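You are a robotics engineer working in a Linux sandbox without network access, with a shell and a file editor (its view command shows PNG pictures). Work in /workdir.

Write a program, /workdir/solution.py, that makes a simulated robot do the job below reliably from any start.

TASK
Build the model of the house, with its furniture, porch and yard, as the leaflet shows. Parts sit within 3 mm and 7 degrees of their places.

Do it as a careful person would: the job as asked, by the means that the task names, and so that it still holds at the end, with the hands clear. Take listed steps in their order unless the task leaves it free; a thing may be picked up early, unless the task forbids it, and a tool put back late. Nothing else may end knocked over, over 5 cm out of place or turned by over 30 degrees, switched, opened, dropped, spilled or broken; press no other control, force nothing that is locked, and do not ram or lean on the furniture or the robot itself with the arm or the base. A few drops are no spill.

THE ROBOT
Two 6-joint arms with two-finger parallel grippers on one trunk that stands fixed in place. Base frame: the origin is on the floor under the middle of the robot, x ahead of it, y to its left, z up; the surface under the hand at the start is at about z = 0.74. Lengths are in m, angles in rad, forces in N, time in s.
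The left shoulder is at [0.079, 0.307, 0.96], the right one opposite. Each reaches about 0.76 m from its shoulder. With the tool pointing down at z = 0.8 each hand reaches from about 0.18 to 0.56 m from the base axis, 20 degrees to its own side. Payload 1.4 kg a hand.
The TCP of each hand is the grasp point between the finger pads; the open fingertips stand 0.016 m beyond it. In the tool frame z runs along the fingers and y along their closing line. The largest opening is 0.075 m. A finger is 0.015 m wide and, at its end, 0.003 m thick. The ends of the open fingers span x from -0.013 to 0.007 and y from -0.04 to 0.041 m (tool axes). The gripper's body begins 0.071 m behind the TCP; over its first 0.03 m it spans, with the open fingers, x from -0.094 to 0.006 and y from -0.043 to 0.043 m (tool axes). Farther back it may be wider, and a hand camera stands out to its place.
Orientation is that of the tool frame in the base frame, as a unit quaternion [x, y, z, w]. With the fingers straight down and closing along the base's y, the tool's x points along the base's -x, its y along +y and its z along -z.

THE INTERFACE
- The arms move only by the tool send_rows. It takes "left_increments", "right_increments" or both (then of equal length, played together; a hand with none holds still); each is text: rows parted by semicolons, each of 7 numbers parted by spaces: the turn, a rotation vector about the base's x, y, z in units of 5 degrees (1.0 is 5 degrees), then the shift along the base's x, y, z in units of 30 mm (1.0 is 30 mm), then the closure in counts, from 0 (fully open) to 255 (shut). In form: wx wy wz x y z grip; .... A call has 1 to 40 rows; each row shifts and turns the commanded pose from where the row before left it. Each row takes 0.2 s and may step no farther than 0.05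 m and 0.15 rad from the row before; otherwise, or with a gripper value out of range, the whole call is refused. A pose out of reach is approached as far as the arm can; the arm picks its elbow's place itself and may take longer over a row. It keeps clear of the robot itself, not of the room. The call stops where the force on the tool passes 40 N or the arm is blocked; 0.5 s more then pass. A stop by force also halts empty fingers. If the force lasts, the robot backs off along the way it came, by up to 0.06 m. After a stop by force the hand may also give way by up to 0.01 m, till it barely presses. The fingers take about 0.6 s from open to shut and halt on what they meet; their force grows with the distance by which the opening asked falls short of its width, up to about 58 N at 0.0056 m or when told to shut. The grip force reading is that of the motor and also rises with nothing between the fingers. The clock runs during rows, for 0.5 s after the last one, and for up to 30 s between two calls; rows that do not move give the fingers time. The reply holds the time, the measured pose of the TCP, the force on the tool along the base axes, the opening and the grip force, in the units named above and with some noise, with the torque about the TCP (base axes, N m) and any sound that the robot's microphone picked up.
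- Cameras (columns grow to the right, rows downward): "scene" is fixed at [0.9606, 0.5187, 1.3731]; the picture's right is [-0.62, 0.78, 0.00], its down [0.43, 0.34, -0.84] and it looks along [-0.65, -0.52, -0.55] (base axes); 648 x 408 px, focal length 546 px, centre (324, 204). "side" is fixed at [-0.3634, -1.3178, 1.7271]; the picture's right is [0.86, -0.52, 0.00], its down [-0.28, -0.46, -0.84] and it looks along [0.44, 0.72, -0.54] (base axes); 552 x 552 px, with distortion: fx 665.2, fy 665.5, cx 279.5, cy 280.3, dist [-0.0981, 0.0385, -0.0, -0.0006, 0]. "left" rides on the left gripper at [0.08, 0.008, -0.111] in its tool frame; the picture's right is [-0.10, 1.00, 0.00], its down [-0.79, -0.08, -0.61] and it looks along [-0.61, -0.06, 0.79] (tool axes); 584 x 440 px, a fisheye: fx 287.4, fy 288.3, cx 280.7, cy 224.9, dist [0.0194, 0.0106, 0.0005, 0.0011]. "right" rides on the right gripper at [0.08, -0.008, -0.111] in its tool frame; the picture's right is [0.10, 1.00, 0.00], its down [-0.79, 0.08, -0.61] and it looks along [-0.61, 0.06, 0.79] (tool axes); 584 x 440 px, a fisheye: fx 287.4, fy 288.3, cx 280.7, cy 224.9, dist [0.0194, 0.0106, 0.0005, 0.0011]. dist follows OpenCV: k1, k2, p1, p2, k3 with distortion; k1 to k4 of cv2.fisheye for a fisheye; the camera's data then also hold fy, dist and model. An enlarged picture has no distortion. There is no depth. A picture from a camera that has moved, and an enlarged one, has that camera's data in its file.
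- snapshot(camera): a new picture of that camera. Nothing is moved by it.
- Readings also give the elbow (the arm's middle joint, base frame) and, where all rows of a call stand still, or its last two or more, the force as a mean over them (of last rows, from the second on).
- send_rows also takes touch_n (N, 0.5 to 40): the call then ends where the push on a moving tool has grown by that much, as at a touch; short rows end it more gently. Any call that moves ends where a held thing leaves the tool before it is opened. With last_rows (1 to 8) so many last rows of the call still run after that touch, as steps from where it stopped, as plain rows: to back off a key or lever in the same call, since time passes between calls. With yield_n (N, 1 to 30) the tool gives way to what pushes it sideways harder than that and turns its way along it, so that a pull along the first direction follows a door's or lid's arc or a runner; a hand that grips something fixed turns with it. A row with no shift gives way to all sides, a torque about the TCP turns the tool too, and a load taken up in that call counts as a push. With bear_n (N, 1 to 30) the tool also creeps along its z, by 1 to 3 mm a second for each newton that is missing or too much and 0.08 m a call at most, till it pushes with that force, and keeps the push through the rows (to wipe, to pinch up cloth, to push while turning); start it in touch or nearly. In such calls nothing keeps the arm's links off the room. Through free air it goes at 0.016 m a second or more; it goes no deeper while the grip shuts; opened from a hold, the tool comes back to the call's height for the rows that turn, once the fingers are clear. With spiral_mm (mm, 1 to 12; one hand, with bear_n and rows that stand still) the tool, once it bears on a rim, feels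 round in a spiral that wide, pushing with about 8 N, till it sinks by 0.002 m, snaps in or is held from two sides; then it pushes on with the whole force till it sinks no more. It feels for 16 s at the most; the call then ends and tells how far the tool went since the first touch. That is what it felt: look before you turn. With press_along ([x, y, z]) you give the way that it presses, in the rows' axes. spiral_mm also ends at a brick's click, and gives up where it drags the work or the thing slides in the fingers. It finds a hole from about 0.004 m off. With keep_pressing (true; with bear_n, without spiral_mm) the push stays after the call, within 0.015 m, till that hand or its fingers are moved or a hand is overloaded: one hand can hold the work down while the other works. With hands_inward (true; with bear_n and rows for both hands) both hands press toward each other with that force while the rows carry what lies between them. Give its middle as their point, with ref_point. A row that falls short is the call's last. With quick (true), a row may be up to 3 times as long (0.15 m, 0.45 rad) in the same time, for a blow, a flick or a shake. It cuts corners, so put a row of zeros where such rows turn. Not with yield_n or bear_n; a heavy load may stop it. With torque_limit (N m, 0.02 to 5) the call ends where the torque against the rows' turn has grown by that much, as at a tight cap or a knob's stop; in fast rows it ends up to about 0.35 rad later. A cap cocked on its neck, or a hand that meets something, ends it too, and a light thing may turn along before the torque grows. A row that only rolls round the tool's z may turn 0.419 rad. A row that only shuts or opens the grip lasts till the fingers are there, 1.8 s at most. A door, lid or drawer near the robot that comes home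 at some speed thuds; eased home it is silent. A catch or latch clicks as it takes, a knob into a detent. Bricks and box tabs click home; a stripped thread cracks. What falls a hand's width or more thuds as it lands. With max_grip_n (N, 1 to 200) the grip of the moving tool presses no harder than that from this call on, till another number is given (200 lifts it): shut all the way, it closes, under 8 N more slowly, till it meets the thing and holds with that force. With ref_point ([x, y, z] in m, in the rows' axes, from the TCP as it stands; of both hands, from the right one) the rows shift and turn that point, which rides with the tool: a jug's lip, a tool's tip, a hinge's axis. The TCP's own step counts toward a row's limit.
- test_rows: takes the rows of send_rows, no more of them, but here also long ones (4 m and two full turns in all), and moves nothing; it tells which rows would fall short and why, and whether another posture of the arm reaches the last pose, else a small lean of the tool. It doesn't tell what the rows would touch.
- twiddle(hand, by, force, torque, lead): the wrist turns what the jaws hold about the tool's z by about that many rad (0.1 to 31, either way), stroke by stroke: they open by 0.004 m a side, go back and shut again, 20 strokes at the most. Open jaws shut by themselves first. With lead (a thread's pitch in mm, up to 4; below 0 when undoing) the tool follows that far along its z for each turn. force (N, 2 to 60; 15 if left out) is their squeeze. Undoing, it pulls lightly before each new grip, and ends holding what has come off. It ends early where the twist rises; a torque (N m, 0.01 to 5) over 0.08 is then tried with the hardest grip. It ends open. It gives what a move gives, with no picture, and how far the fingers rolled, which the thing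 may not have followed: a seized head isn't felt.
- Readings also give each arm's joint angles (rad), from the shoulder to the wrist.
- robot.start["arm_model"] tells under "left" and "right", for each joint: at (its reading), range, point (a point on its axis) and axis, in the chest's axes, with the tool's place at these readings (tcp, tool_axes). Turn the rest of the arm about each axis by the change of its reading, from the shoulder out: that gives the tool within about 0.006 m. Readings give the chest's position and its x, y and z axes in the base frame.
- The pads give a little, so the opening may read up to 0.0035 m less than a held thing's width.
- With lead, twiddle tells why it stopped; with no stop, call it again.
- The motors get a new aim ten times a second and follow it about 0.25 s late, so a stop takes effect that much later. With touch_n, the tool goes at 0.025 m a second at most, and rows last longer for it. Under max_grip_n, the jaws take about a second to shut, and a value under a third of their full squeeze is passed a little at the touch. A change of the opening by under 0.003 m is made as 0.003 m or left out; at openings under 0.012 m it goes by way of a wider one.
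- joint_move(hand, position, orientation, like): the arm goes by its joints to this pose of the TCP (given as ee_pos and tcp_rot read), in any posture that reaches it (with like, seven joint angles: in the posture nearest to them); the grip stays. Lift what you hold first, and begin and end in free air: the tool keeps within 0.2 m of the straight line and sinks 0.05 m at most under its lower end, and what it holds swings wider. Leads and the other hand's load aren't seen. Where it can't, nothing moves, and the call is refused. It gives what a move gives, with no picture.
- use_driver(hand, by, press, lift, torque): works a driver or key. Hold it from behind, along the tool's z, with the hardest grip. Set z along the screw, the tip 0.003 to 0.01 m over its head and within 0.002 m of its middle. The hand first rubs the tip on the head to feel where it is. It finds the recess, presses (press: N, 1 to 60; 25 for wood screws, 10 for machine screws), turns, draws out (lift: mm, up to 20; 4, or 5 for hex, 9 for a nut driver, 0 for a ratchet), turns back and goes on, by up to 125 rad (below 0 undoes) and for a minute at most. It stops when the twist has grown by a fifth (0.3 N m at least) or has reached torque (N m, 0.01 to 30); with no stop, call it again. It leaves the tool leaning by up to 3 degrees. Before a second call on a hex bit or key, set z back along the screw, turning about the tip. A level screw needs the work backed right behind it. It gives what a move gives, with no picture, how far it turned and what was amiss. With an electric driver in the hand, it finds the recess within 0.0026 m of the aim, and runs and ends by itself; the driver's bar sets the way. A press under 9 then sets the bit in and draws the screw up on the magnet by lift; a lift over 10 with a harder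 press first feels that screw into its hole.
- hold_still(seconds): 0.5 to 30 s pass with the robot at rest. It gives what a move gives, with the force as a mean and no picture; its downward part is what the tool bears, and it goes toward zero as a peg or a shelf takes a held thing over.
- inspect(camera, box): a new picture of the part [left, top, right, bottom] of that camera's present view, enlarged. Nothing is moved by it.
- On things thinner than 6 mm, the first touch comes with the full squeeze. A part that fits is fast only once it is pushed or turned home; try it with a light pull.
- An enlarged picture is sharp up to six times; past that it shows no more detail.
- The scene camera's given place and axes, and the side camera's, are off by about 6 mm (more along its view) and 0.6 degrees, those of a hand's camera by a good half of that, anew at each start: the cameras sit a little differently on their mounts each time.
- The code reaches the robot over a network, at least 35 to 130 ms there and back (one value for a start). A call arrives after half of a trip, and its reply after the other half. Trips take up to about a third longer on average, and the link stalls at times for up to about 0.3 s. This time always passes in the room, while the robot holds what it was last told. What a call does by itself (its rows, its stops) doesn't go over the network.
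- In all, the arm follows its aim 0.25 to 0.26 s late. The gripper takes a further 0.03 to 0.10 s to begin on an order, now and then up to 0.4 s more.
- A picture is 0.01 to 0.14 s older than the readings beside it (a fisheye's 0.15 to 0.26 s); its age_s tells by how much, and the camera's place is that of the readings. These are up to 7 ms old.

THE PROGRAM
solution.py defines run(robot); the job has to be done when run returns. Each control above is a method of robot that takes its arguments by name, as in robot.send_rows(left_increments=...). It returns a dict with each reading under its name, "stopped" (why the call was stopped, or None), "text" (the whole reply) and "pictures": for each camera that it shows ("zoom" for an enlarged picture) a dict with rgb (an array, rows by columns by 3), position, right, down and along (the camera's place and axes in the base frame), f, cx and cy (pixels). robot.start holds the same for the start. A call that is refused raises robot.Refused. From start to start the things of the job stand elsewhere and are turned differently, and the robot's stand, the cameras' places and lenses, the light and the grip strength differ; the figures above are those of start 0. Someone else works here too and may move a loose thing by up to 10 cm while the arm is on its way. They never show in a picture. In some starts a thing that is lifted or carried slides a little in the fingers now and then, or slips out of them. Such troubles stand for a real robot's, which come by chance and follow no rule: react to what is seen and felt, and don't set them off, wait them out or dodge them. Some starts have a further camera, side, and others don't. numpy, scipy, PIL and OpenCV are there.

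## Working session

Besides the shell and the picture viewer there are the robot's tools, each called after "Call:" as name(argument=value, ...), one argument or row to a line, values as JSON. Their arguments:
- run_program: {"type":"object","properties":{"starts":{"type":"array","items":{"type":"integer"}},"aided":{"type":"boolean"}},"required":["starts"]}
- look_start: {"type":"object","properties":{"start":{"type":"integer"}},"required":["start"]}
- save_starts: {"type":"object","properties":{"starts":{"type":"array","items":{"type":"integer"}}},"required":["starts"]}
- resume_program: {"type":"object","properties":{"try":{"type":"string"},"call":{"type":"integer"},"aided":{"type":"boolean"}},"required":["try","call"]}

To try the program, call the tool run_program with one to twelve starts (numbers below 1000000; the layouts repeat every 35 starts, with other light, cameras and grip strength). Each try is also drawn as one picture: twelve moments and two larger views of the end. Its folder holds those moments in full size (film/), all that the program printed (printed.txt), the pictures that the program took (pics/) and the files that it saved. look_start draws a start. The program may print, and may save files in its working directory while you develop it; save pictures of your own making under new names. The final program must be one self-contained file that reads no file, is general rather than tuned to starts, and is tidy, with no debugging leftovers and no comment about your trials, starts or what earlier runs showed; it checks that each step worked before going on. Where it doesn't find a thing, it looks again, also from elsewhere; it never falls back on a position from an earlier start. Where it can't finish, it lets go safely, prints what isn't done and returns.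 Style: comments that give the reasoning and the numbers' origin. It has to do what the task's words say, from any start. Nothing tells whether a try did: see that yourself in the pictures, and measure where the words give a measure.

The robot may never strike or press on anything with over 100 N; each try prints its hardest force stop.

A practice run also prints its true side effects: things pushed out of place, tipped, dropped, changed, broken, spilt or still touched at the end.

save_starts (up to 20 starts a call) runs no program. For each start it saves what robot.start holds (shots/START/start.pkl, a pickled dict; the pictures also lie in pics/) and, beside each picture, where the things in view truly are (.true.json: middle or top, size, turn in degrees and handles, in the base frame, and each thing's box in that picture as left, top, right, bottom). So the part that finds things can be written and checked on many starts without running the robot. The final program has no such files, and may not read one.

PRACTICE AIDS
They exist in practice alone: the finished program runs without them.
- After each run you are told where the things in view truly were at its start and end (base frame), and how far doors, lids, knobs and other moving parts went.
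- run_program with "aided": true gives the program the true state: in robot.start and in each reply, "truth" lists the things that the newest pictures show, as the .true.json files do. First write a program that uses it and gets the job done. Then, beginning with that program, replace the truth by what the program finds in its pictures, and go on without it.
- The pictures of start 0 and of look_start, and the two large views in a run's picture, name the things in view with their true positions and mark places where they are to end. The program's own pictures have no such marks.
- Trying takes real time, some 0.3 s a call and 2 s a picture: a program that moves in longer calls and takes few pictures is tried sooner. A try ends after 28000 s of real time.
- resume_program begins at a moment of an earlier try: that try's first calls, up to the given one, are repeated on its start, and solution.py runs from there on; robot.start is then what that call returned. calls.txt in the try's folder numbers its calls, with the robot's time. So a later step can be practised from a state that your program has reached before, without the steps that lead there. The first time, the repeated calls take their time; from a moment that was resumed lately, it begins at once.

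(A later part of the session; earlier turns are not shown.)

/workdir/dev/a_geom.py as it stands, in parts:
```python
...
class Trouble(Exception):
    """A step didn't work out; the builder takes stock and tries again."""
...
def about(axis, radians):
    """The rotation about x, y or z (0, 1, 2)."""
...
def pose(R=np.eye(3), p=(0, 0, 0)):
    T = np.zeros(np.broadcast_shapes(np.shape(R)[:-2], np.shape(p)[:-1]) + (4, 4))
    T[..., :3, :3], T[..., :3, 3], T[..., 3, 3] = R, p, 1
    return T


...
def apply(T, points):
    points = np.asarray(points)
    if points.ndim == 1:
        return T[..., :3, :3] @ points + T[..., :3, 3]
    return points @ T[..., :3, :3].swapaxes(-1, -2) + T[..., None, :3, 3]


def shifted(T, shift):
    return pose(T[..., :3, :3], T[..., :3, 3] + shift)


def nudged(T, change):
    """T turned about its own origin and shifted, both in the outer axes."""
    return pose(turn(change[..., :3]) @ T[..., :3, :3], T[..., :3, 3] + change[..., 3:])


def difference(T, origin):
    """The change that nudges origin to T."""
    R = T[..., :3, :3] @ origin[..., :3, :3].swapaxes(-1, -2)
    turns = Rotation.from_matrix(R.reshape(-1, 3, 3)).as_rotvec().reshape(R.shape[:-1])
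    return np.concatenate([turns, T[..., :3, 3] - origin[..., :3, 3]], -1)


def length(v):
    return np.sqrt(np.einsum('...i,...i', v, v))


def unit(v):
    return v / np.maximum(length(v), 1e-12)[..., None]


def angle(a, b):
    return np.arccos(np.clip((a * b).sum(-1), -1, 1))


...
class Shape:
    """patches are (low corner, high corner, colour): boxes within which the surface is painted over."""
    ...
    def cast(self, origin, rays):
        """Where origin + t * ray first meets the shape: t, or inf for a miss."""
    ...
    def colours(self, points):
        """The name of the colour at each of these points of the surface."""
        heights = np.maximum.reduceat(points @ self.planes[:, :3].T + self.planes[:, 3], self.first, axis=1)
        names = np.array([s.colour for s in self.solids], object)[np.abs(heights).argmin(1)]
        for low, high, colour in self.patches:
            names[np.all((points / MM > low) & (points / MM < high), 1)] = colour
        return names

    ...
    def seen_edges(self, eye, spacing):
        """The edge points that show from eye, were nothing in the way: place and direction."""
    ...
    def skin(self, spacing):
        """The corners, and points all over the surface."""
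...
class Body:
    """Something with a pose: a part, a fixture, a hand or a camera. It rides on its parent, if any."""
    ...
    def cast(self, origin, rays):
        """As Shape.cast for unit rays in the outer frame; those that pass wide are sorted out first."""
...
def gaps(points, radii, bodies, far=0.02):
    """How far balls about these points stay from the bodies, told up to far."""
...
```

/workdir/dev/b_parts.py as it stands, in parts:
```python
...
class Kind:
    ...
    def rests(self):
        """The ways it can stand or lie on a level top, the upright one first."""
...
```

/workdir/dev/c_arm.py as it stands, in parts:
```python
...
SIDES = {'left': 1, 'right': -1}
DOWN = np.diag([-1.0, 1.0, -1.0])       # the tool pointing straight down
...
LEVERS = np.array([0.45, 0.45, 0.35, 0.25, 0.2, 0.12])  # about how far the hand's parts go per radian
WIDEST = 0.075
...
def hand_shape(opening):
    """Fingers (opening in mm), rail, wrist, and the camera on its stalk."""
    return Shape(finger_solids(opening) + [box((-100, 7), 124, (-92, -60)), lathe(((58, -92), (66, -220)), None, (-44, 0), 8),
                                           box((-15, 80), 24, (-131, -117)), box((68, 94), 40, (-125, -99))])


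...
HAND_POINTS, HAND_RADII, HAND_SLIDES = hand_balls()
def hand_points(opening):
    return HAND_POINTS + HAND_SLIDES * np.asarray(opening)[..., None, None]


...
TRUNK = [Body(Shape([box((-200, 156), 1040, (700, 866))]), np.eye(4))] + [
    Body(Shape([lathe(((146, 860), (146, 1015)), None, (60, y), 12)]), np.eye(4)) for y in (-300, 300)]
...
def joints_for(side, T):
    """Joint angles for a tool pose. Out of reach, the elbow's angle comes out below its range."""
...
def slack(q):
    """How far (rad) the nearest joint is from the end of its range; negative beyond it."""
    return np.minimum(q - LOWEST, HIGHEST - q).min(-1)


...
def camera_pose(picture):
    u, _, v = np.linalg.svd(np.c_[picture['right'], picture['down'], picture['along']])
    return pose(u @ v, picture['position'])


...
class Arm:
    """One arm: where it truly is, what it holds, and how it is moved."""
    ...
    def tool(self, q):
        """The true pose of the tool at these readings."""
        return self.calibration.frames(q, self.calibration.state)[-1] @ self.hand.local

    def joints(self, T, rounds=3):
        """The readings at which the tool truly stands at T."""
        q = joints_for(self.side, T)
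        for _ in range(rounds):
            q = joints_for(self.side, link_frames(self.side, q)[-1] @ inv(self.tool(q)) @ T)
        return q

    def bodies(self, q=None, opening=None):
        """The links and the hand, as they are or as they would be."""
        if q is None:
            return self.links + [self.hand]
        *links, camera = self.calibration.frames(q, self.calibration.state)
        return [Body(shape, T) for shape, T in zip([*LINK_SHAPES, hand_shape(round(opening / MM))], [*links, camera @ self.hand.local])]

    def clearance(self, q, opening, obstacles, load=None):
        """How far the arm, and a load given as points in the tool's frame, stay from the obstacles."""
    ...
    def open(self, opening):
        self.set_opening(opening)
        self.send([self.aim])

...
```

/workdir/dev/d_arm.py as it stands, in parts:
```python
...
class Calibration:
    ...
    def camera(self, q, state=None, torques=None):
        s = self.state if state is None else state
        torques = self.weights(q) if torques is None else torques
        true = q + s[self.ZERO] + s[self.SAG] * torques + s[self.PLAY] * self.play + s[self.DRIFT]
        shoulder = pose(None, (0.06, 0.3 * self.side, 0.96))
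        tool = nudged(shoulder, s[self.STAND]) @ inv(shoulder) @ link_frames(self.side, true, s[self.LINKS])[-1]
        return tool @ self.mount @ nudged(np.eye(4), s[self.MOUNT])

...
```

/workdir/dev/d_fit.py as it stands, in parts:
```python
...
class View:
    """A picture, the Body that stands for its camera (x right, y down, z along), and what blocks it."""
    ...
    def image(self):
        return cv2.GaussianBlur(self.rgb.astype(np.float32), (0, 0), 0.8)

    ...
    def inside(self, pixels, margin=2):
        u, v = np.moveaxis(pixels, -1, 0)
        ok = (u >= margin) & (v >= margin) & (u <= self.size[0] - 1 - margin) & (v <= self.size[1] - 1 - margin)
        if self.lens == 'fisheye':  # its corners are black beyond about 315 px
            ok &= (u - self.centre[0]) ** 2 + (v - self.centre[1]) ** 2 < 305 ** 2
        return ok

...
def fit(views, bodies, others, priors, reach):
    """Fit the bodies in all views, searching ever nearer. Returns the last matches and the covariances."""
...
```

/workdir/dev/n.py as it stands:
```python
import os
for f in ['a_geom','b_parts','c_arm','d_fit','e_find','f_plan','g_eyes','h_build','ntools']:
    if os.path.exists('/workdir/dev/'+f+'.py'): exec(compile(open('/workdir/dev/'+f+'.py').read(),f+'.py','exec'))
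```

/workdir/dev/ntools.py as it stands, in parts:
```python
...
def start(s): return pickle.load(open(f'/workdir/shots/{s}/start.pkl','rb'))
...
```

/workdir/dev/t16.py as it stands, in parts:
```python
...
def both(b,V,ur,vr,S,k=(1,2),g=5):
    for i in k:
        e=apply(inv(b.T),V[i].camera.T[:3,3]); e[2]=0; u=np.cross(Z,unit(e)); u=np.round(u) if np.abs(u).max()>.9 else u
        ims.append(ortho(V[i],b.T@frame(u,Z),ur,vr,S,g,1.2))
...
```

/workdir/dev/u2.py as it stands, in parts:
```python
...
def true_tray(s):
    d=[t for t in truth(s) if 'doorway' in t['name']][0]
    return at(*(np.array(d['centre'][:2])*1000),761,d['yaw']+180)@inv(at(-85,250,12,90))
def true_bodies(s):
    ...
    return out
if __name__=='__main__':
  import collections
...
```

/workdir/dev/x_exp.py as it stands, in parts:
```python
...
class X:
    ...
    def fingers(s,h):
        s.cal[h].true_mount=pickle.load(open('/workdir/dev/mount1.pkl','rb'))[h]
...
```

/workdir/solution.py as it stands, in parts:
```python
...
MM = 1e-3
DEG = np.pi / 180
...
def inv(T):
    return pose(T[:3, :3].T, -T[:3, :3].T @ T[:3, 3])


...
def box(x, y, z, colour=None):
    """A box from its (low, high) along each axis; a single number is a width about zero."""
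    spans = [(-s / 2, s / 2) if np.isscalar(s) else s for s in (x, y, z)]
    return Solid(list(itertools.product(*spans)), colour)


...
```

View /workdir/v/a.png

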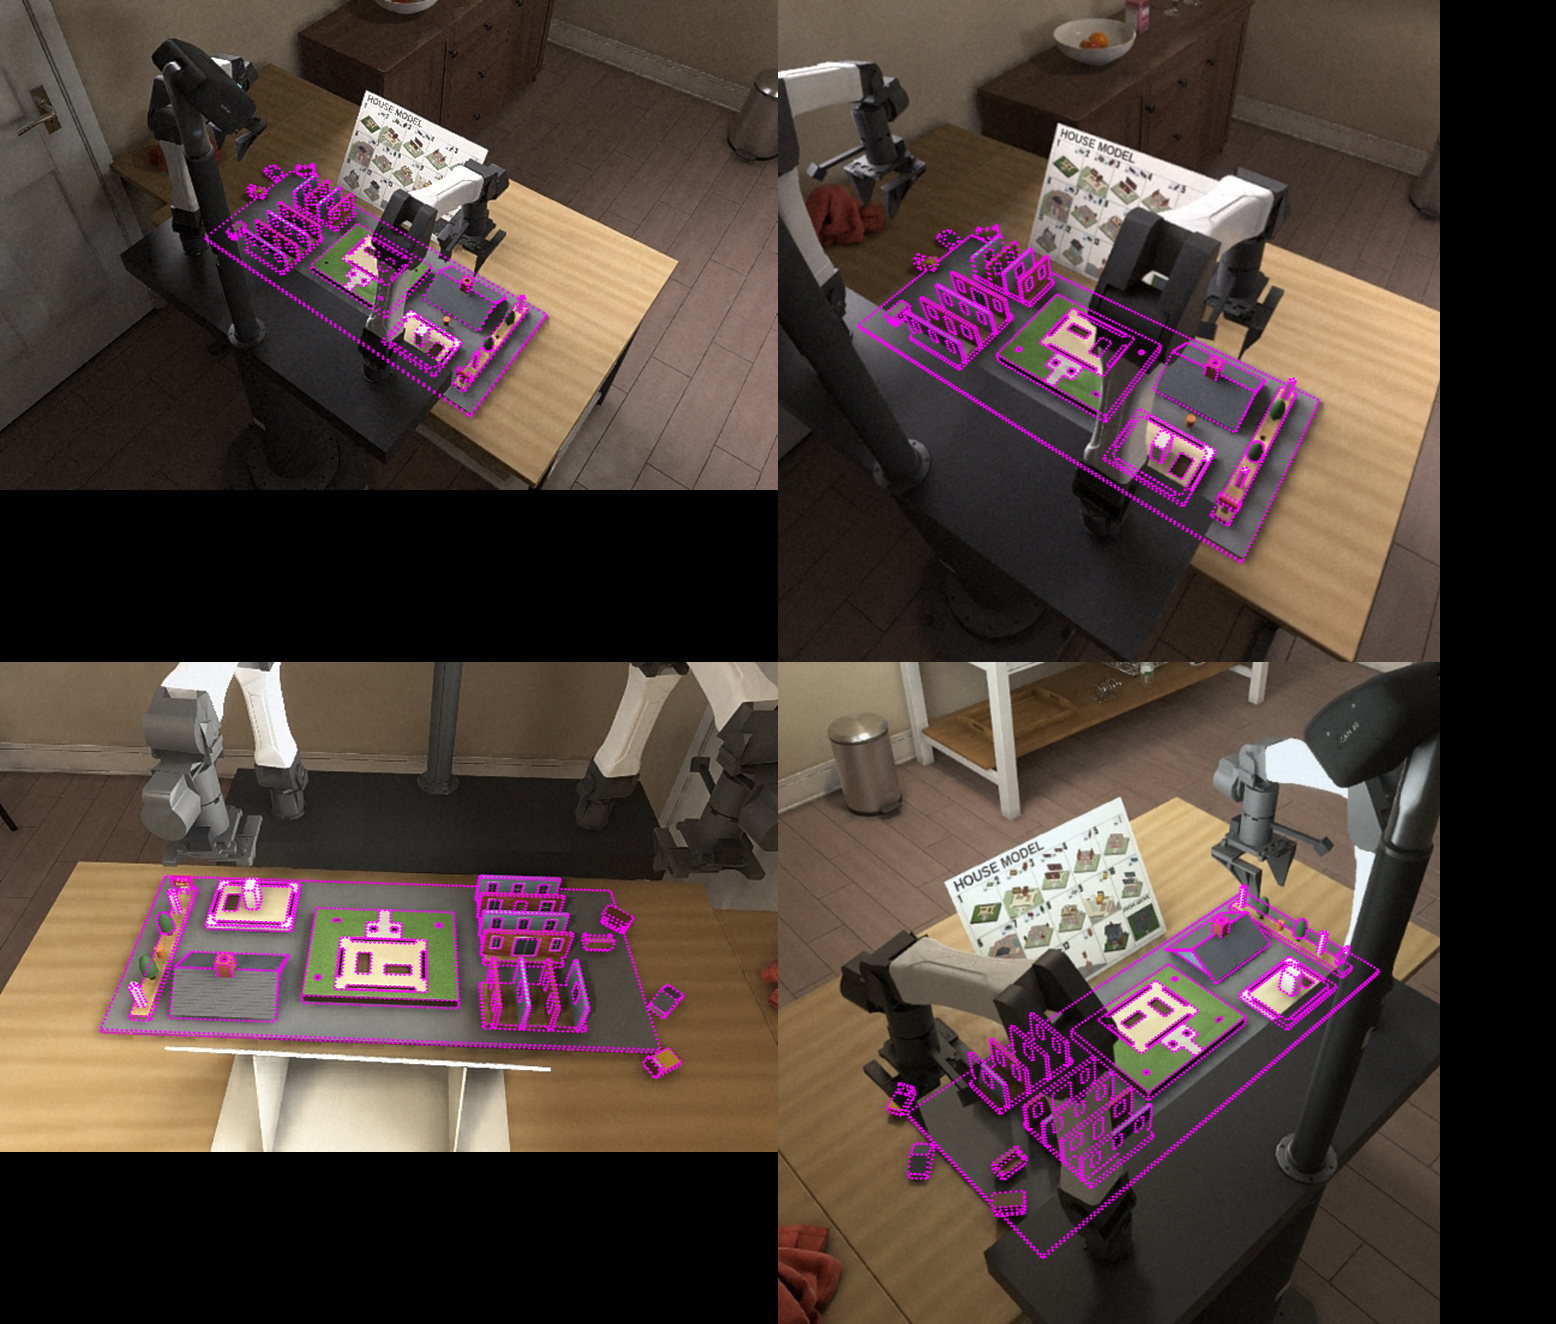

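```bash
cd /workdir/dev; cat > e_find.py <<'E'


# ----------------------------------------------------------------------------------------------
# Finding: many poses of a shape are scored against all pictures at once, and the best are bred on.
# ----------------------------------------------------------------------------------------------

# The paints as the cameras show them in middling light.
COLOURS = {'beige': (204, 184, 141), 'blue': (100, 115, 125), 'brick': (115, 62, 46), 'brown': (80, 48, 28),
           'chimney': (150, 75, 58), 'green': (99, 127, 62), 'grey': (92, 89, 83), 'leaf': (60, 95, 50),
           'orange': (190, 100, 45), 'red': (170, 70, 60), 'rug': (90, 40, 32), 'slate': (100, 100, 98),
           'sofa': (117, 94, 61), 'tan': (130, 100, 65), 'trunk': (80, 60, 38), 'white': (180, 172, 155),
           'yellow': (172, 141, 50)}
# Directions all round, about 14 degrees apart.
LOOKS = (about(2, np.arange(200) * 2.39996) @ about(1, np.arccos(np.linspace(0.995, -0.995, 200))))[:, :, 2]
SAMPLES = 48


def tone(rgb):
    """Hue and brightness, in units of how much light and shade change them."""
    r, g, b = np.moveaxis(np.log(np.asarray(rgb, np.float32) + 10), -1, 0)
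    return np.stack([(r - g) / 0.15, (b - g) / 0.18, (r + g + b) / 3 / 0.55], -1)


@functools.cache
def appearance(shape, look):
    """What shows of a shape from one direction: rows of edge point, its direction, face point, its tone."""
    eye = shape.middle + LOOKS[look] * max(0.25, 2 * shape.radius)
    points, along = shape.seen_edges(eye, shape.radius / 16)
    rays = unit(RANDOM.uniform(shape.low, shape.high, (400, 3)) - eye)
    reach = shape.cast(eye, rays)
    faces = eye + rays[np.isfinite(reach)] * reach[np.isfinite(reach), None]
    faces = [(*point, *tone(COLOURS[name])) for point, name in zip(faces, shape.colours(faces)) if name] or [(np.nan,) * 6]
    return np.c_[np.resize(RANDOM.permutation(np.c_[points, along]), (SAMPLES, 6)), np.resize(faces, (SAMPLES, 6))].astype(np.float32)


def edge_maps(view):
    """For each pixel, how far it is (in thirds of a pixel) to an edge of each of eight directions."""
    gain = 8 / np.sqrt((view.image.mean(2, keepdims=True) + 40) / 160)
    dx, dy = (cv2.Sobel(view.image, cv2.CV_32F, *order, scale=1 / 8) * gain for order in ((1, 0), (0, 1)))
    floor = max(16, 2.5 * np.median(np.hypot(dx, dy).max(2)))  # well above this camera's grain
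    edges = cv2.Canny(dx.astype(np.int16), dy.astype(np.int16), floor, 1.7 * floor, L2gradient=True) > 0
    direction = np.arctan2(2 * (dx * dy).sum(2), (dx * dx - dy * dy).sum(2)) / 2 + np.pi / 2
    maps = [cv2.distanceTransform(np.uint8(~edges | (np.abs(np.sin(direction - k * np.pi / 8)) > 0.33)), cv2.DIST_L2, 3)
            for k in range(8)]
    return np.minimum(3 * np.stack(maps, -1), 255).astype(np.uint8)


class Search:
    """Some pictures, and the bodies that are known to stand in them."""
    STEP = 4  # pixels between the rays that tell what the known bodies hide

    def __init__(self, views, known):
        self.views, self.known = views, list(known)
        self.edges, self.tones = [edge_maps(view) for view in views], [tone(view.image) for view in views]
        grids = [np.stack(np.meshgrid(*(np.arange(0, n, self.STEP) + 1.5 for n in view.size)), -1) for view in views]
        self.rays = [view.rays(grid).reshape(-1, 3) for view, grid in zip(views, grids)]
        self.depths = [view.depth(rays, known).reshape(grid.shape[:2]) for view, rays, grid in zip(views, self.rays, grids)]

    def add(self, body):
        self.known.append(body)
        for view, rays, depth in zip(self.views, self.rays, self.depths):
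            np.minimum(depth, body.cast(view.eye, rays).reshape(depth.shape), out=depth)

    def score(self, shape, poses, blur, samples=SAMPLES):
        """How well the shape shows at each pose, from 0 to 1, with edges allowed to be off by blur."""
        total, weight = np.zeros(len(poses)), np.zeros(len(poses))
        for view, edges, tones, depth in zip(self.views, self.edges, self.tones, self.depths):
            M = (inv(view.camera.T) @ poses).astype(np.float32)
            centre = apply(M, shape.middle)
            density = view.f[0] / length(centre)
            some = np.flatnonzero(view.inside(view.pixels(centre), -0.7 * shape.radius * density) & (centre[:, 2] > 0))
            for chunk in np.array_split(some, len(some) // 2000 + 1) if len(some) else ():
                looks, which = np.unique((-centre[chunk, None] @ M[chunk, :3, :3] @ LOOKS.T)[:, 0].argmax(1), return_inverse=True)
                rows = np.array([appearance(shape, look)[:samples] for look in looks])[which]

                def lookup(points):
                    pixels = np.nan_to_num(view.pixels(points), nan=-9)
                    u, v = np.moveaxis((pixels + 0.5).clip(0, view.size - 1).astype(int), -1, 0)
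                    return pixels, u, v, view.inside(pixels) & (depth[v // self.STEP, u // self.STEP] > length(points) - 8 * MM)

                points = apply(M[chunk], rows[..., :3])
                pixels, u, v, seen = lookup(points)
                du, dv = np.moveaxis(view.pixels(points + 1e-3 * rows[..., 3:6] @ M[chunk, :3, :3].swapaxes(1, 2)) - pixels, -1, 0)
                k = np.round(np.arctan2(dv, du) * 8 / np.pi).astype(int)
                width = 3 * np.maximum(blur * density[chunk], 1.2)[:, None]
                along, across = (np.exp(-0.5 * (edges[v, u, (k + n) % 8] / width) ** 2) for n in (0, 4))
                # In clutter there are edges of every direction; those across count against.
                line = ((along - 0.4 * along * across) * seen).sum(1) / (seen.sum(1) + 1)
                _, u, v, lit = lookup(apply(M[chunk], rows[:, :samples // 2, 6:9]))
                alike = np.nan_to_num(np.exp(-0.5 * length(tones[v, u] - rows[:, :samples // 2, 9:]) ** 2))
                paint = ((alike * lit).sum(1) + 0.5) / (lit.sum(1) + 1)
                # A picture counts as far as it shows the shape whole and large.
                share = seen.mean(1) * np.minimum(shape.radius * density[chunk] / 30, 1)
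                total[chunk] += share * line * (0.25 + 0.75 * paint)
                weight[chunk] += share
        return total / (weight + 0.15)

    def ground(self, points):
        """The height of the known bodies under these points."""
        sky = np.r_[points.mean(0)[:2], 100]
        rays = unit(points - sky)
        return 100 + rays[:, 2] * np.min([body.cast(sky, rays) for body in self.known], 0)

    def seeds(self, kind, rests, places):
        """The poses of a kind resting in these ways on what is under these places, turned all round."""
        places = np.c_[places[:, :2], self.ground(places)]
        step = min(1.3 * grid_step(kind.shape) / kind.shape.radius, 30 * DEG)
        poses = []
        for rest in rests:
            full = 2 * np.pi / (len(kind.turns) if abs(rest[2, 2]) > 0.99 else 1)
            turns = about(2, np.linspace(0, full, int(np.ceil(full / step)), endpoint=False))
            poses.append((pose(turns[:, None], places) @ rest).reshape(-1, 4, 4))
        return np.concatenate(poses)

    def breed(self, shape, seeds, scatter, blur, keep=4):
        """The best few distinct poses near the seeds. scatter is how far off a seed may be."""
        if len(seeds) > 3000:
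            seeds = seeds[np.argsort(-self.score(shape, seeds, blur, 12))[:max(1500, len(seeds) // 40)]]
        poses = distinct(shape, seeds[np.argsort(-self.score(shape, seeds, blur))], 2 * blur, 12 * keep)
        centring = pose(p=shape.middle)
        for narrowing, count in ((0.8, 8), (0.6, 5), (0.45, 3), (0.3, 2), (0.2, 1)):
            changes = RANDOM.normal(size=(len(poses), 32, 6)) * scatter * narrowing
            changes[:, 0] = 0
            changes[:, :12, [0, 1, 5]] = 0  # most things stand level on what is under them
            children = nudged(poses[:, None] @ centring, changes) @ inv(centring)
            scores = self.score(shape, children.reshape(-1, 4, 4), blur * narrowing).reshape(len(poses), -1)
            poses = children[np.arange(len(poses)), scores.argmax(1)][np.argsort(-scores.max(1))]
            poses = distinct(shape, poses, blur, count * keep)
        return poses

    def polish(self, shape, poses, covariance, reach):
        """Fit each of these poses; the best score and pose."""
        results = []
        for T in poses:
            body = Body(shape, T)
            fit(self.views, [body], self.known, {body: (T, covariance)}, reach)
            results.append(body.T)
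        scores = self.score(shape, np.array(results), 0.7 * MM)
        return scores.max(), results[scores.argmax()]

    def find(self, kind, rests, places):
        """The best score and pose of a part that lies loose at one of these places."""
        step = grid_step(kind.shape)
        tilt = min(8, 0.25 / kind.shape.radius)  # what a step of the mat's height does to a part of this size
        scatter = six((tilt, tilt, min(12, 0.6 * step / kind.shape.radius / DEG)), (0.6 * step / MM, 0.6 * step / MM, 3))
        poses = self.breed(kind.shape, self.seeds(kind, rests, places), scatter, 0.6 * step)
        return self.polish(kind.shape, poses, np.diag(scatter ** 2), 0.4 * step)


def grid_step(shape):
    return max(5 * MM, shape.radius / 12)


def grid(shape, low, high):
    """Places over a rectangle of the table, as close as a search for this shape needs them."""
    x, y = np.meshgrid(*(np.arange(a, b, grid_step(shape)) for a, b in zip(low[:2], high[:2])))
    return np.c_[x.ravel(), y.ravel(), np.full(x.size, TABLE_TOP)]


def distinct(shape, poses, apart, count):
    """The first so many poses that differ from all before them by more than apart."""
    corners = apply(poses, np.array([shape.low, shape.high, (shape.low[0], shape.high[1], shape.low[2])]))
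    kept, free = [], np.ones(len(poses), bool)
    while free.any() and len(kept) < count:
        kept.append(free.argmax())
        free &= length(corners - corners[kept[-1]]).max(1) > apart
    return poses[kept]
E
cat > u3.py <<'E'
exec(open('u2.py').read().split("if __name__")[0])
TOP=Body(Shape([box(3000,3000,(700,740))]),np.eye(4))
for s in map(int,sys.argv[1:]) if len(sys.argv)>1 else range(35):
    B=true_bodies(s); st=start(s)
    class R: start=st
    arms=[Arm(R,n) for n in SIDES]; blk=[b for a in arms for b in a.bodies()]+TRUNK
    p=st['pictures']['scene']; v=View('scene',p,Body(None,camera_pose(p)),blk); out=[]
    S=Search([v],[TOP])
    for k in (BASE,TRAY):
        t=time.time()
        seeds=S.seeds(k,k.rests[:1],grid(k.shape,(.2,-.3),(.6,.2))); 
        if k is BASE: seeds=shifted(seeds,Z*.009)
        step=grid_step(k.shape); sc=six((.3,.3,.6*step/k.shape.radius/DEG),(.6*step/MM,.6*step/MM,1))
        P=S.breed(k.shape,seeds,sc,.6*step); score,T=S.polish(k.shape,P,np.diag(sc**2),.4*step)
        Tt=[b for b in B if b.kind is k][0].T
        out.append('%s %d %.2f %s %.1fs'%(k.name,len(seeds),score,d6(difference(T,Tt))[2:].round(),time.time()-t))
    print(s,*out)
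E
python3 u3.py
```

```text
0 lawn base 64380 0.56 [  0.  -1. -11.   0.] 1.0s mat 7540 0.32 [-180.    3.  -10.    0.] 0.7s
1 lawn base 64380 0.59 [ 0. 10. -1. -3.] 0.7s mat 7540 0.41 [ 0. 13. -2. -5.] 0.4s
2 lawn base 64380 0.63 [-0.  5.  7. -1.] 0.7s mat 7540 0.30 [  0. -73.   7.  -2.] 0.3s
3 lawn base 64380 0.55 [  0. -20.  -4.  -1.] 0.5s mat 7540 0.23 [  2. -73.  -4.   0.] 0.3s
4 lawn base 64380 0.57 [-1.  3. -4.  0.] 0.7s mat 7540 0.42 [-1.  7. -5.  1.] 0.3s
5 lawn base 64380 0.56 [-0. -8. -5. -1.] 0.7s mat 7540 0.30 [180.  -3. -73.  -0.] 0.3s
6 lawn base 64380 0.27 [-1. 36. -6.  1.] 0.6s mat 7540 0.28 [-74. 185. -63.  -1.] 0.3s
7 lawn base 64380 0.59 [-1.  3.  1.  0.] 0.4s mat 7540 0.25 [  0. -36.  -1.   0.] 0.2s
8 lawn base 64380 0.60 [ -0. -17.  -7.   3.] 0.5s mat 7540 0.36 [ -0. -12.  -8.   4.] 0.2s
9 lawn base 64380 0.27 [ 0. -0. -1. -0.] 0.4s mat 7540 0.37 [ 0.  4. -1. -0.] 0.2s
10 lawn base 64380 0.62 [-0.  9. -3. -1.] 0.4s mat 7540 0.30 [-0. 12. -5. -1.] 0.3s
11 lawn base 64380 0.69 [ 0.  6. -6.  1.] 0.4s mat 7540 0.33 [  89. -137.  -58.    0.] 0.2s
12 lawn base 64380 0.36 [ 0.  7. -3. -0.] 0.4s mat 7540 0.34 [  0. -14.  -1.  -2.] 0.2s
13 lawn base 64380 0.64 [ -0. -20.   1.  -2.] 0.4s mat 7540 0.36 [ -0. -12.   7.   2.] 0.2s
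14 lawn base 64380 0.44 [-0. -1.  5.  1.] 0.5s mat 7540 0.35 [0. 3. 4. 1.] 0.2s
15 lawn base 64380 0.41 [-0. 14.  5. -1.] 0.5s mat 7540 0.48 [-0. 19.  2.  1.] 0.2s
16 lawn base 64380 0.57 [  1. -16.  -2.  -1.] 0.5s mat 7540 0.34 [ 1. -5.  3.  3.] 0.2s
17 lawn base 64380 0.61 [ -1. -16.   3.   3.] 0.5s mat 7540 0.30 [ -0. -13.   4.   1.] 0.2s
18 lawn base 64380 0.21 [ -93. -141. -187.   -2.] 0.5s mat 7540 0.32 [-0. -4. 18. -1.] 0.3s
19 lawn base 64380 0.59 [ 0. -2. -3. -3.] 0.7s mat 7540 0.35 [-0.  3. -5. -1.] 0.3s
20 lawn base 64380 0.61 [-0.  7.  1. -4.] 0.7s mat 7540 0.45 [-0. 14.  1. -2.] 0.3s
21 lawn base 64380 0.44 [-0.  1.  5.  1.] 0.6s mat 7540 0.42 [-0.  5.  4.  0.] 0.3s
22 lawn base 64380 0.59 [ -0. -11.   4.  -3.] 0.6s mat 7540 0.41 [ -1. -10.   3.  -5.] 0.3s
23 lawn base 64380 0.65 [ 0. -5. -2. -1.] 0.6s mat 7540 0.31 [ 0.  0. -2.  1.] 0.2s
24 lawn base 64380 0.43 [ 0. -0. -3. -3.] 0.4s mat 7540 0.27 [ 0.  1. -1. -6.] 0.2s
25 lawn base 64380 0.53 [ 1. -3. 12. -4.] 0.5s mat 7540 0.36 [  0.  -4.  14. -11.] 0.3s
26 lawn base 64380 0.66 [-1. -9. -1.  2.] 0.6s mat 7540 0.28 [-179.  -17.   69.    1.] 0.3s
27 lawn base 64380 0.56 [-0. -0.  7. -1.] 0.6s mat 7540 0.31 [-0.  3.  7. -1.] 0.2s
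28 lawn base 64380 0.65 [-1.  6.  4. -1.] 0.4s mat 7540 0.40 [ 0.  7.  7. -4.] 0.2s
29 lawn base 64380 0.67 [-0. -1. -4. -1.] 0.4s mat 7540 0.42 [ 0.  5. -3.  2.] 0.3s
30 lawn base 64380 0.57 [ 0. 12.  7. -0.] 0.5s mat 7540 0.29 [180.  16.   6.  -1.] 0.3s
31 lawn base 64380 0.64 [-1.  5.  8.  1.] 0.6s mat 7540 0.30 [-1. 11.  5.  4.] 0.3s
32 lawn base 64380 0.62 [  0. -24.   7.  -0.] 0.6s mat 7540 0.35 [ -0. -15.   2.   4.] 0.3s
33 lawn base 64380 0.63 [-1. 12. 10. -2.] 0.6s mat 7540 0.35 [-1. 16. 10. -3.] 0.3s
34 lawn base 64380 0.70 [-0. -1. 10. -1.] 0.6s mat 7540 0.39 [-0.  6.  8.  1.] 0.3s
```

```bash
cd /workdir/dev; cat > f_plan.py <<'E'


# ----------------------------------------------------------------------------------------------
# Planning: which hand takes a part by which grasp, and the way there. Costs are in units of
# "about as risky as a tool that leans by 45 degrees"; what can't be done costs inf.
# ----------------------------------------------------------------------------------------------

TAKE_GAP, LEAVE_GAP = 14 * MM, 8 * MM  # how much wider than a part the fingers are before and after
STANDOFF = 40 * MM                     # a hand looks at a part from here, and leaves it to here
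REGRASP = 5                            # the cost of changing the grasp on the way


class Part(Body):
    def __init__(self, kind, T, parent=None):
        super().__init__(kind.shape, T, parent)
        self.kind = kind


class Seat(Body):
    """A place for a part, with the ways into it: poses in the seat's frame, from free air downward."""

    def __init__(self, kind, local, parent, depth=None, hemmed_in=False):
        super().__init__(kind.shape, local, parent)
        self.kind, self.depth, self.part = kind, kind.depth if depth is None else depth, None
        self.ways = at(z=[[self.depth / MM + 16]])
        if hemmed_in:
            # A short wall has only 1 mm to spare between the long ones, and no chamfer. Askew by 24
            # degrees it has 4 mm, so it goes in like that, inside the house, and is squared there.
            self.ways = at(0, (22, 22, 0), (80, 44, 28), np.outer((1, -1), (24, 24, 0)))


def backed(tool, distance=STANDOFF):
    return tool @ pose(p=-Z * distance)


def rate(arm, tools, openings, obstacles, spare):
    """The cost of each row of tool poses; its first pose is the one at the work."""
    shape = tools.shape[:-3]
    tools, openings = tools.reshape(-1, *tools.shape[-3:]), np.broadcast_to(openings, shape).ravel().clip(None, WIDEST)
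    cost, ease, room = np.full(len(tools), np.inf), np.ones(len(tools)), np.ones(len(tools))
    ok = np.flatnonzero((slack(joints_for(arm.side, tools[:, 0])) > -0.35) & (tools[:, 0, 2, 2] < 0.3))
    for k in range(tools.shape[1]):
        if len(ok):
            q = arm.joints(tools[ok, k], 2)
            ease[ok] = np.minimum(ease[ok], slack(q))
            q, ok = q[ease[ok] > spare], ok[ease[ok] > spare]
        if len(ok):
            room[ok] = np.minimum(room[ok], arm.clearance(q, openings[ok], obstacles))
            ok = ok[room[ok] > (spare - 0.05) * 0.03]
    cost[ok] = ((angle(tools[ok, 0, :3, 2], -Z) / (45 * DEG)) ** 2 + 2 * (1 - np.minimum(ease[ok] / 0.3, 1)) ** 2
                + 2 * (1 - np.minimum(room[ok] / (5 * MM), 1)) ** 2)
    return cost.reshape(shape)


def take_costs(arm, kind, T, grasps, widths, obstacles, spare=0.05):
    """For a part that stands at T: by grasp and by the way round."""
    tools = T @ kind.turns @ grasps[:, None]
    ways = np.stack([tools, backed(tools), shifted(tools, Z * (kind.depth + 10 * MM))], 2)
    return rate(arm, ways, widths[:, None] + TAKE_GAP, obstacles, spare)


def put_costs(arm, seat, grasps, widths, obstacles, spare=0.05):
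    """By grasp, by the way round and by the way in."""
    held = (seat.kind.turns @ grasps[:, None])[:, :, None, None]
    down = np.broadcast_to(seat.T @ held, (*held.shape[:2], len(seat.ways), 1, 4, 4))
    ways = np.concatenate([down, seat.T @ seat.ways @ held, backed(down, STANDOFF / 2)], 3)
    return rate(arm, ways, widths[:, None, None] + LEAVE_GAP, obstacles, spare)


def route(arm, goal, obstacles, margin):
    """Joint angles to go through to goal, keeping margin from all things, except near the two ends."""
    ends = np.array([arm.q, goal])
    load = apply(arm.load.local, arm.load.shape.skin(8 * MM)) if arm.load else None
    opening = arm.opening if arm.load else max(arm.opening, WIDEST * (1 - arm.grip / 255))
    room = arm.clearance(ends, opening, obstacles, load)

    def free(q, slope):
        need = (room - MM + slope * length((q[:, None] - ends) * LEVERS)).min(1).clip(None, margin)
        return arm.clearance(q, opening, obstacles, load) >= need

    tools = arm.tool(ends)
    exits = [way for d in (0.03, 0.06, 0.1) for way in (shifted(tools, Z * d), backed(tools, d))]
    for slope, count in ((0.25, 0), (0.25, 150), (0.1, 400), (0, 400)):
        between = ends[0] + RANDOM.uniform(-0.2, 1.2, (count, 1)).clip(0, 1) * (ends[1] - ends[0])
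        between += RANDOM.normal(size=(count, 6)) * RANDOM.uniform(0, 0.35, (count, 1))
        nodes = arm.joints(np.concatenate([*exits, shifted(arm.tool(between), RANDOM.uniform(0, 0.18, (count, 1)) * Z)]), 1)
        nodes = nodes[slack(nodes) > 0]
        nodes = np.vstack([ends, nodes[free(nodes, slope)][:70]]) if len(nodes) else ends
        span = length((nodes[:, None] - nodes) * LEVERS)
        cost, sound = span + 0.04, set()
        # Legs are checked only as the shortest way comes to need them.
        for _ in range(150):
            distance, before = dijkstra(cost, indices=0, return_predecessors=True)
            if np.isinf(distance[1]):
                break
            path = [1]
            while path[0]:
                path.insert(0, before[path[0]])
            for a, b in itertools.pairwise(path):
                if (a, b) not in sound and not free(np.linspace(nodes[a], nodes[b], int(span[a, b] / 0.01) + 3), slope).all():
                    cost[a, b] = cost[b, a] = np.inf
                    break
                sound.add((a, b))
            else:
                return nodes[path[1:]]
    raise Trouble(f'the {arm.name} arm has no free way')


def viewpoints(arm, target, distances, obstacles, margin):
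    """The joint angles from which the hand's camera has target just beyond its open fingers."""
    azimuth, pitch, roll, distance = (v.ravel() for v in np.meshgrid(
        np.arange(0, 360, 20) * DEG, np.arange(10, 81, 14) * DEG, np.array([0, -35, 35, -70, 70]) * DEG, distances))
    sight = about(2, azimuth) @ about(1, -pitch) @ about(2, roll)
    R = sight @ about(1, 17 * DEG) @ DOWN  # the fingertips are 32 degrees off the tool's axis; this is half way
    q = arm.joints(pose(R, target + sight[:, :, 2] * distance[:, None] - R @ inv(arm.hand.local)[:3, 3]), 2)
    q = q[slack(q) > 0.1]
    return q[arm.clearance(q, WIDEST, obstacles) > margin] if len(q) else q


def meetings(giver, taker, given, taken, widths, part, obstacles):
    """The giver's joint angles at which both hands can have the part by these grasps, or None."""
    places = np.array(list(itertools.product((0.27, 0.33, 0.39), (-0.12, -0.04, 0.04, 0.12), (0.88, 0.93, 0.98, 1.03))))
    poses = pose(Rotation.random(6000, RANDOM).as_matrix(), RANDOM.choice(places, 6000)) @ pose(p=-part.shape.middle)
    poses = poses[(slack(joints_for(giver.side, poses @ given)) > 0.1) & (slack(joints_for(taker.side, poses @ taken)) > 0.1)]
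    if not len(poses):
        return None
    cost = poses[:, 2, 3] * 10  # the lower, the shorter a fall
    for arm, grasp, width in zip((giver, taker), (given, taken), widths):
        cost = cost + rate(arm, np.stack([poses @ grasp, backed(poses @ grasp)], 1), width + TAKE_GAP, obstacles, 0.15)
    for k in np.argsort(cost)[:min(12, np.isfinite(cost).sum())]:
        q = giver.joints(poses[k] @ given)
        taking = taker.joints(np.array([poses[k] @ taken, backed(poses[k] @ taken)]))
        if (gaps(apply(poses[k], part.shape.skin(8 * MM)), 0, obstacles).min() > 15 * MM
                and taker.clearance(taking, widths[1] + TAKE_GAP, giver.bodies(q, widths[0] + LEAVE_GAP)).min() > 2 * MM):
            return q
    return None


def next_move(arms, part, seat, spots, obstacles, shunned=()):
    """The first move of the cheapest way to get a part into its seat.

    ('take', arm, grasp, width), ('put', arm, seat, turn, way) or ('pass', giver, q, taker, grasp, width).
    If no one grasp will do, the part is set down at one of the spots, or changes hands, or both.
    shunned are grasps that didn't hold.
    """
    kind, holder = part.kind, next((arm for arm in arms if arm.load is part), None)
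    grasps, widths, costs = kind.grasps
    for grasp in shunned:
        costs = costs + 1.5 * np.exp(-length(difference(kind.turns @ grasps[:, None], grasp) / six(20, 6)).min(1) ** 2)
    if holder:
        own = inv(part.local)[None], np.array([holder.opening + MM])
        starts = {holder: (np.zeros(1), *own)}
    else:
        taking = {arm: take_costs(arm, kind, part.T, grasps, widths, obstacles) + costs[:, None] for arm in arms}
        starts = {arm: (cost.min(1), grasps, widths) for arm, cost in taking.items()}
    spare = 0 if holder else 0.05
    options = []

    def offer(cost, arm, i, move):
        if np.isfinite(cost):
            grasp = None if holder else kind.turns[taking[arm][i].argmin()] @ grasps[i]
            options.append((cost, move if holder else ('take', arm, grasp, widths[i])))

    def offer_puts(place, then):
        for arm, (cost, held, held_widths) in starts.items():
            some = np.flatnonzero(np.isfinite(cost))
            if len(some):
                total = put_costs(arm, place, held[some], held_widths[some], obstacles, spare) + cost[some, None, None] + then
                i, k, way = np.unravel_index(total.argmin(), total.shape)
                offer(total.min(), arm, some[i], ('put', arm, place, kind.turns[k], place.ways[way]))

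    def best():
        return min(options, key=lambda option: option[0], default=(np.inf, None))

    offer_puts(seat, 0)
    if best()[0] > REGRASP + 3:
        finish = {arm: put_costs(arm, seat, grasps, widths, obstacles).min((1, 2)) + costs for arm in arms}
        useful = []
        for spot in spots():
            then = min((take_costs(arm, kind, spot.T, grasps[ok], widths[ok], obstacles).min(1) + cost[ok]).min(initial=np.inf)
                       for arm, cost in finish.items() for ok in [np.isfinite(cost)])
            if np.isfinite(then) and (holder or length(spot.middle - part.middle) > 5 * MM):
                useful.append((spot, then + REGRASP))
                offer_puts(*useful[-1])
            if len(options) > 8:
                break
        if best()[0] > 2 * REGRASP + 5:
            for giver, (cost, held, held_widths) in starts.items():
                taker = next(arm for arm in arms if arm is not giver)
                onward = np.min([finish[taker]] + [put_costs(taker, spot, grasps, widths, obstacles).min((1, 2)) + then + costs
                                                   for spot, then in useful[:4]], 0)
                for total, i, grasp, width in passes(kind, cost, held, held_widths, onward)[:25]:
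                    q = meetings(giver, taker, held[i], grasp, (held_widths[i], width), part, obstacles)
                    if q is not None:
                        offer(total + REGRASP, giver, i, ('pass', giver, q, taker, grasp, width))
                        break
    if not options:
        raise Trouble(f'no grasp brings the {kind.name} to its place')
    return best()[1]


def passes(kind, cost, held, held_widths, onward):
    """Pairs of grasps that leave room for both hands, cheapest first: cost, giver's number, grasp, width."""
    grasps, widths, _ = kind.grasps
    turns = kind.turns[::max(1, len(kind.turns) // 4)]
    takers = np.flatnonzero(np.isfinite(onward))
    takers = takers[np.argsort(onward[takers] + RANDOM.random(len(takers)))[:70]]
    pairs = []
    for i in np.argsort(cost + RANDOM.random(len(cost)))[:min(20, np.isfinite(cost).sum())] if len(takers) else ():
        giver = [Body(hand_shape(round((held_widths[i] + LEAVE_GAP) / MM)), held[i])]
        tools = turns[:, None] @ grasps[takers]
        room = gaps(apply(tools, hand_points(np.minimum(widths[takers] + TAKE_GAP, WIDEST))), HAND_RADII, giver).min(2)
        pairs += [(cost[i] + onward[takers[j]] + 2 * (1 - min(room[k, j] / (10 * MM), 1)), i, tools[k, j], widths[takers[j]])
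                  for k, j in zip(*np.nonzero(room > 3 * MM))]
    return sorted(pairs, key=lambda pair: pair[0])
E
cat > u4.py <<'E'
exec(open('u2.py').read().split("if __name__")[0])
TOP=Body(Shape([box(3000,3000,(700,740))]),np.eye(4))
def world(s):
    B=true_bodies(s); tray=Part(TRAY,true_tray(s)); parts=[]
    for b in B:
        if b.kind is BASE: base=Part(BASE,b.T)
        elif b.kind is not TRAY:
            T=b.T
            if b.tilt>60:
                R=b.T[:3,:3]@(about(1,86*DEG) if b.kind is TABLE else about(0,-90*DEG)); c=b.middle; T=pose(R,c-R@b.shape.middle); T=shifted(T,Z*(.74-apply(T,b.shape.corners)[:,2].min()))
            elif b.tilt>1: T=shifted(T,Z*.002)
            parts.append(Part(b.kind,T))
    parts+=[Part(TREE,tray.T@SLOTS[12][1]),Part(POT,tray.T@SLOTS[11][1])]
    return tray,base,parts
def spots_for(kind,tray,base,others,part):
    out=[]
    for kinds,T in SLOTS:
        if kind in kinds or (kinds[0] is DOOR_WALL and kind in (SHORT_BRICK,SHORT_BLUE)):
            for dx in ((0,) if kind in kinds else (-24,24)):
                s=Seat(kind,T@at(dx),tray)
                if all(length(p.T[:3,3]-(tray.T@T)[:3,3])>.02 for p in others if isinstance(p,Part)): out.append(s)
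    if kind.stands:
        n=600; ghosts=[Body(k.shape,T,base) for k,on,T in STEPS if on is BASE and k is not FLOOR]; skin=kind.shape.skin(8*MM); flat=[]
        for sup,half in ((base,(130,100)),(tray,(180,450))):
            L=at(RANDOM.uniform(-1,1,n)*half[0],RANDOM.uniform(-1,1,n)*half[1],0,RANDOM.uniform(0,360,n))@kind.rests[0]
            P=apply(L,skin); ok=(np.abs(P[...,:2])<np.array(half)*MM).all((1,2)); L=L[ok]; P=apply(sup.T,P[ok])
            ok=(gaps(P+Z*.003,0,others).min(1)>2.9*MM)&(gaps(P,0,ghosts+[o for o in others if o not in (sup,TOP) and o is not tray]).min(1)>6*MM)
            flat+=[Seat(kind,T,sup,0) for T in L[ok][:25]]
        out+=[flat[i] for i in RANDOM.permutation(len(flat))]
    return out
def simulate(s,verbose=False):
    class R: start=start(s)
    arms=[Arm(R,n) for n in SIDES]; tray,base,parts=world(s); on={BASE:base}; leaf=Body(LEAFLET,tray.T); done=[]; line=[]
    for kind,sup,T in STEPS:
        seat=Seat(kind,T,on[sup],hemmed_in=kind in(SHORT_BRICK,SHORT_BLUE)); part=min((p for p in parts if p.kind is kind and p not in done),key=lambda p:length(p.middle-seat.middle))
        obs=[TOP,tray,base,leaf]+[p for p in parts if p is not part]; txt=''; t=time.time()
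        for _ in range(8):
            try: m=next_move(arms,part,seat,lambda:spots_for(kind,tray,base,obs,part),obs)
            except Trouble as e: txt+='FAIL'; 
            if 'FAIL' in txt:
                for a in arms: a.load=None
                break
            a=m[1]
            if m[0]=='take':
                a.load=part; a.opening=m[3]-MM; tool=part.T@m[2]; part.parent=a.hand; part.local=inv(m[2]); txt+=a.name[0].upper()+'%.0f'%(angle(tool[:3,2],-Z)/DEG)
            elif m[0]=='put':
                a.load=None; tool=m[2].T@m[3]@inv(part.local); part.parent=None; part.local=m[2].T@m[3]; txt+='>%.0f'%(angle(tool[:3,2],-Z)/DEG)
                if m[2] is seat: break
                txt+='*'
            else:
                a.load=None; b=m[3]; b.load=part; b.opening=m[5]-MM; part.parent=b.hand; part.local=inv(m[4]); txt+='=PASS'+b.name[0]
        part.parent=None; part.local=seat.T; done.append(part); on[kind]=part
        if verbose or '*' in txt or 'FAIL' in txt or 'PASS' in txt: line.append('%s:%s(%.1fs)'%(kind.name.replace(' ','')[:8],txt,time.time()-t))
    print(s,*line,flush=True)
if __name__=='__main__':
    for s in map(int,sys.argv[2:]) if len(sys.argv)>2 else range(35): simulate(s,int(sys.argv[1]))
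E
time python3 u4.py 1 1 10 2
```

```text
1 sofa:L0>0(0.1s) table:L0>0*R0>0(1.2s) doorwayw:L0>0(0.1s) longbric:L20>20(0.1s) shortbri:L20>20(0.1s) shortbri:L10>10(0.1s) column:R0>0(0.1s) column:R0>0(0.1s) porchroo:L0>0(0.1s) sign:R10>10(0.1s) tree:R0>0(0.1s) tree:R0>0(0.1s) upperflo:R10>10(0.1s) bed:FAIL(0.7s) longblue:L10>10(0.1s) longblue:R20>20(0.1s) shortblu:L30>30(0.1s) shortblu:L20>20(0.1s) roof:R20>20(0.1s) chimneyp:R20>20(0.1s)
10 sofa:L30>30(0.1s) table:L0>0*R0>0(1.1s) doorwayw:R20>20(0.1s) longbric:R30>30(0.1s) shortbri:R50>50(0.1s) shortbri:L30>30(0.1s) column:R0>0(0.1s) column:R20>20(0.1s) porchroo:L30>30(0.7s) sign:R0>0(0.1s) tree:R0>0(0.1s) tree:R10>10(0.1s) upperflo:R10>10(0.0s) bed:L20>20*R0>0(0.9s) longblue:R30>30(0.1s) longblue:R30>30(0.1s) shortblu:R60>60(0.1s) shortblu:L30>30(0.1s) roof:R20>20(0.0s) chimneyp:R40>40(0.1s)
2 sofa:L10>10(0.1s) table:L36>50*R0>0(2.5s) doorwayw:L0>0(0.1s) longbric:L0>0(0.1s) shortbri:L0>0(0.1s) shortbri:L10>10(0.1s) column:R0>0(0.1s) column:R0>0(0.1s) porchroo:L0>0(0.0s) sign:R10>10(0.1s) tree:R0>0(0.1s) tree:R0>0(0.1s) upperflo:R0>0(0.0s) bed:L0>0(0.0s) longblue:L10>10(0.1s) longblue:L0>0(0.1s) shortblu:L10>10(0.1s) shortblu:L20>20(0.1s) roof:R20>20(0.0s) chimneyp:R20>20(0.1s)
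real	0m12.870s
user	0m13.783s
sys	0m0.638s
```

```bash
cd /workdir/dev; cat > u5.py <<'E'
exec(open('u4.py').read().split("if __name__")[0])
s=1
class R: start=start(s)
arms=[Arm(R,n) for n in SIDES]; tray,base,parts=world(s); on={BASE:base}; leaf=Body(LEAFLET,tray.T); done=[]
for kind,sup,T in STEPS:
    seat=Seat(kind,T,on[sup]); part=min((p for p in parts if p.kind is kind and p not in done),key=lambda p:length(p.middle-seat.middle))
    obs=[TOP,tray,base,leaf]+[p for p in parts if p is not part]
    if kind in (BED,TABLE,SOFA):
        g,w,c=kind.grasps
        for a in arms:
            tk=take_costs(a,kind,part.T,g,w,obs).min(1); pt=put_costs(a,seat,g,w,obs).min((1,2)); p0=put_costs(a,seat,g,w,[]).min((1,2))
            f=lambda v:[(int(i//72),int(i//36%2),int((i%36+18)%36-18),round(float(v[i]),1)) for i in np.flatnonzero(np.isfinite(v)) if i<144]
            print(kind.name,a.name,'take',f(tk),'\n  put',f(pt),'\n  free',len(f(p0)))
        print('spots',[p6(x.T) for x in spots_for(kind,tray,base,obs,part)][:8])
    part.local=seat.T; done.append(part); on[kind]=part
E
python3 u5.py
```

```text
Traceback (most recent call last):
  File "/workdir/dev/u5.py", line 1, in <module>
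    exec(open('u4.py').read().split("if __name__")[0])
    ~~~~^^^^^^^^^^^^^^^^^^^^^^^^^^^^^^^^^^^^^^^^^^^^^^
  File "<string>", line 1
    exec(open('u2.py').read().split("
                                    ^
SyntaxError: unterminated string literal (detected at line 1)
```

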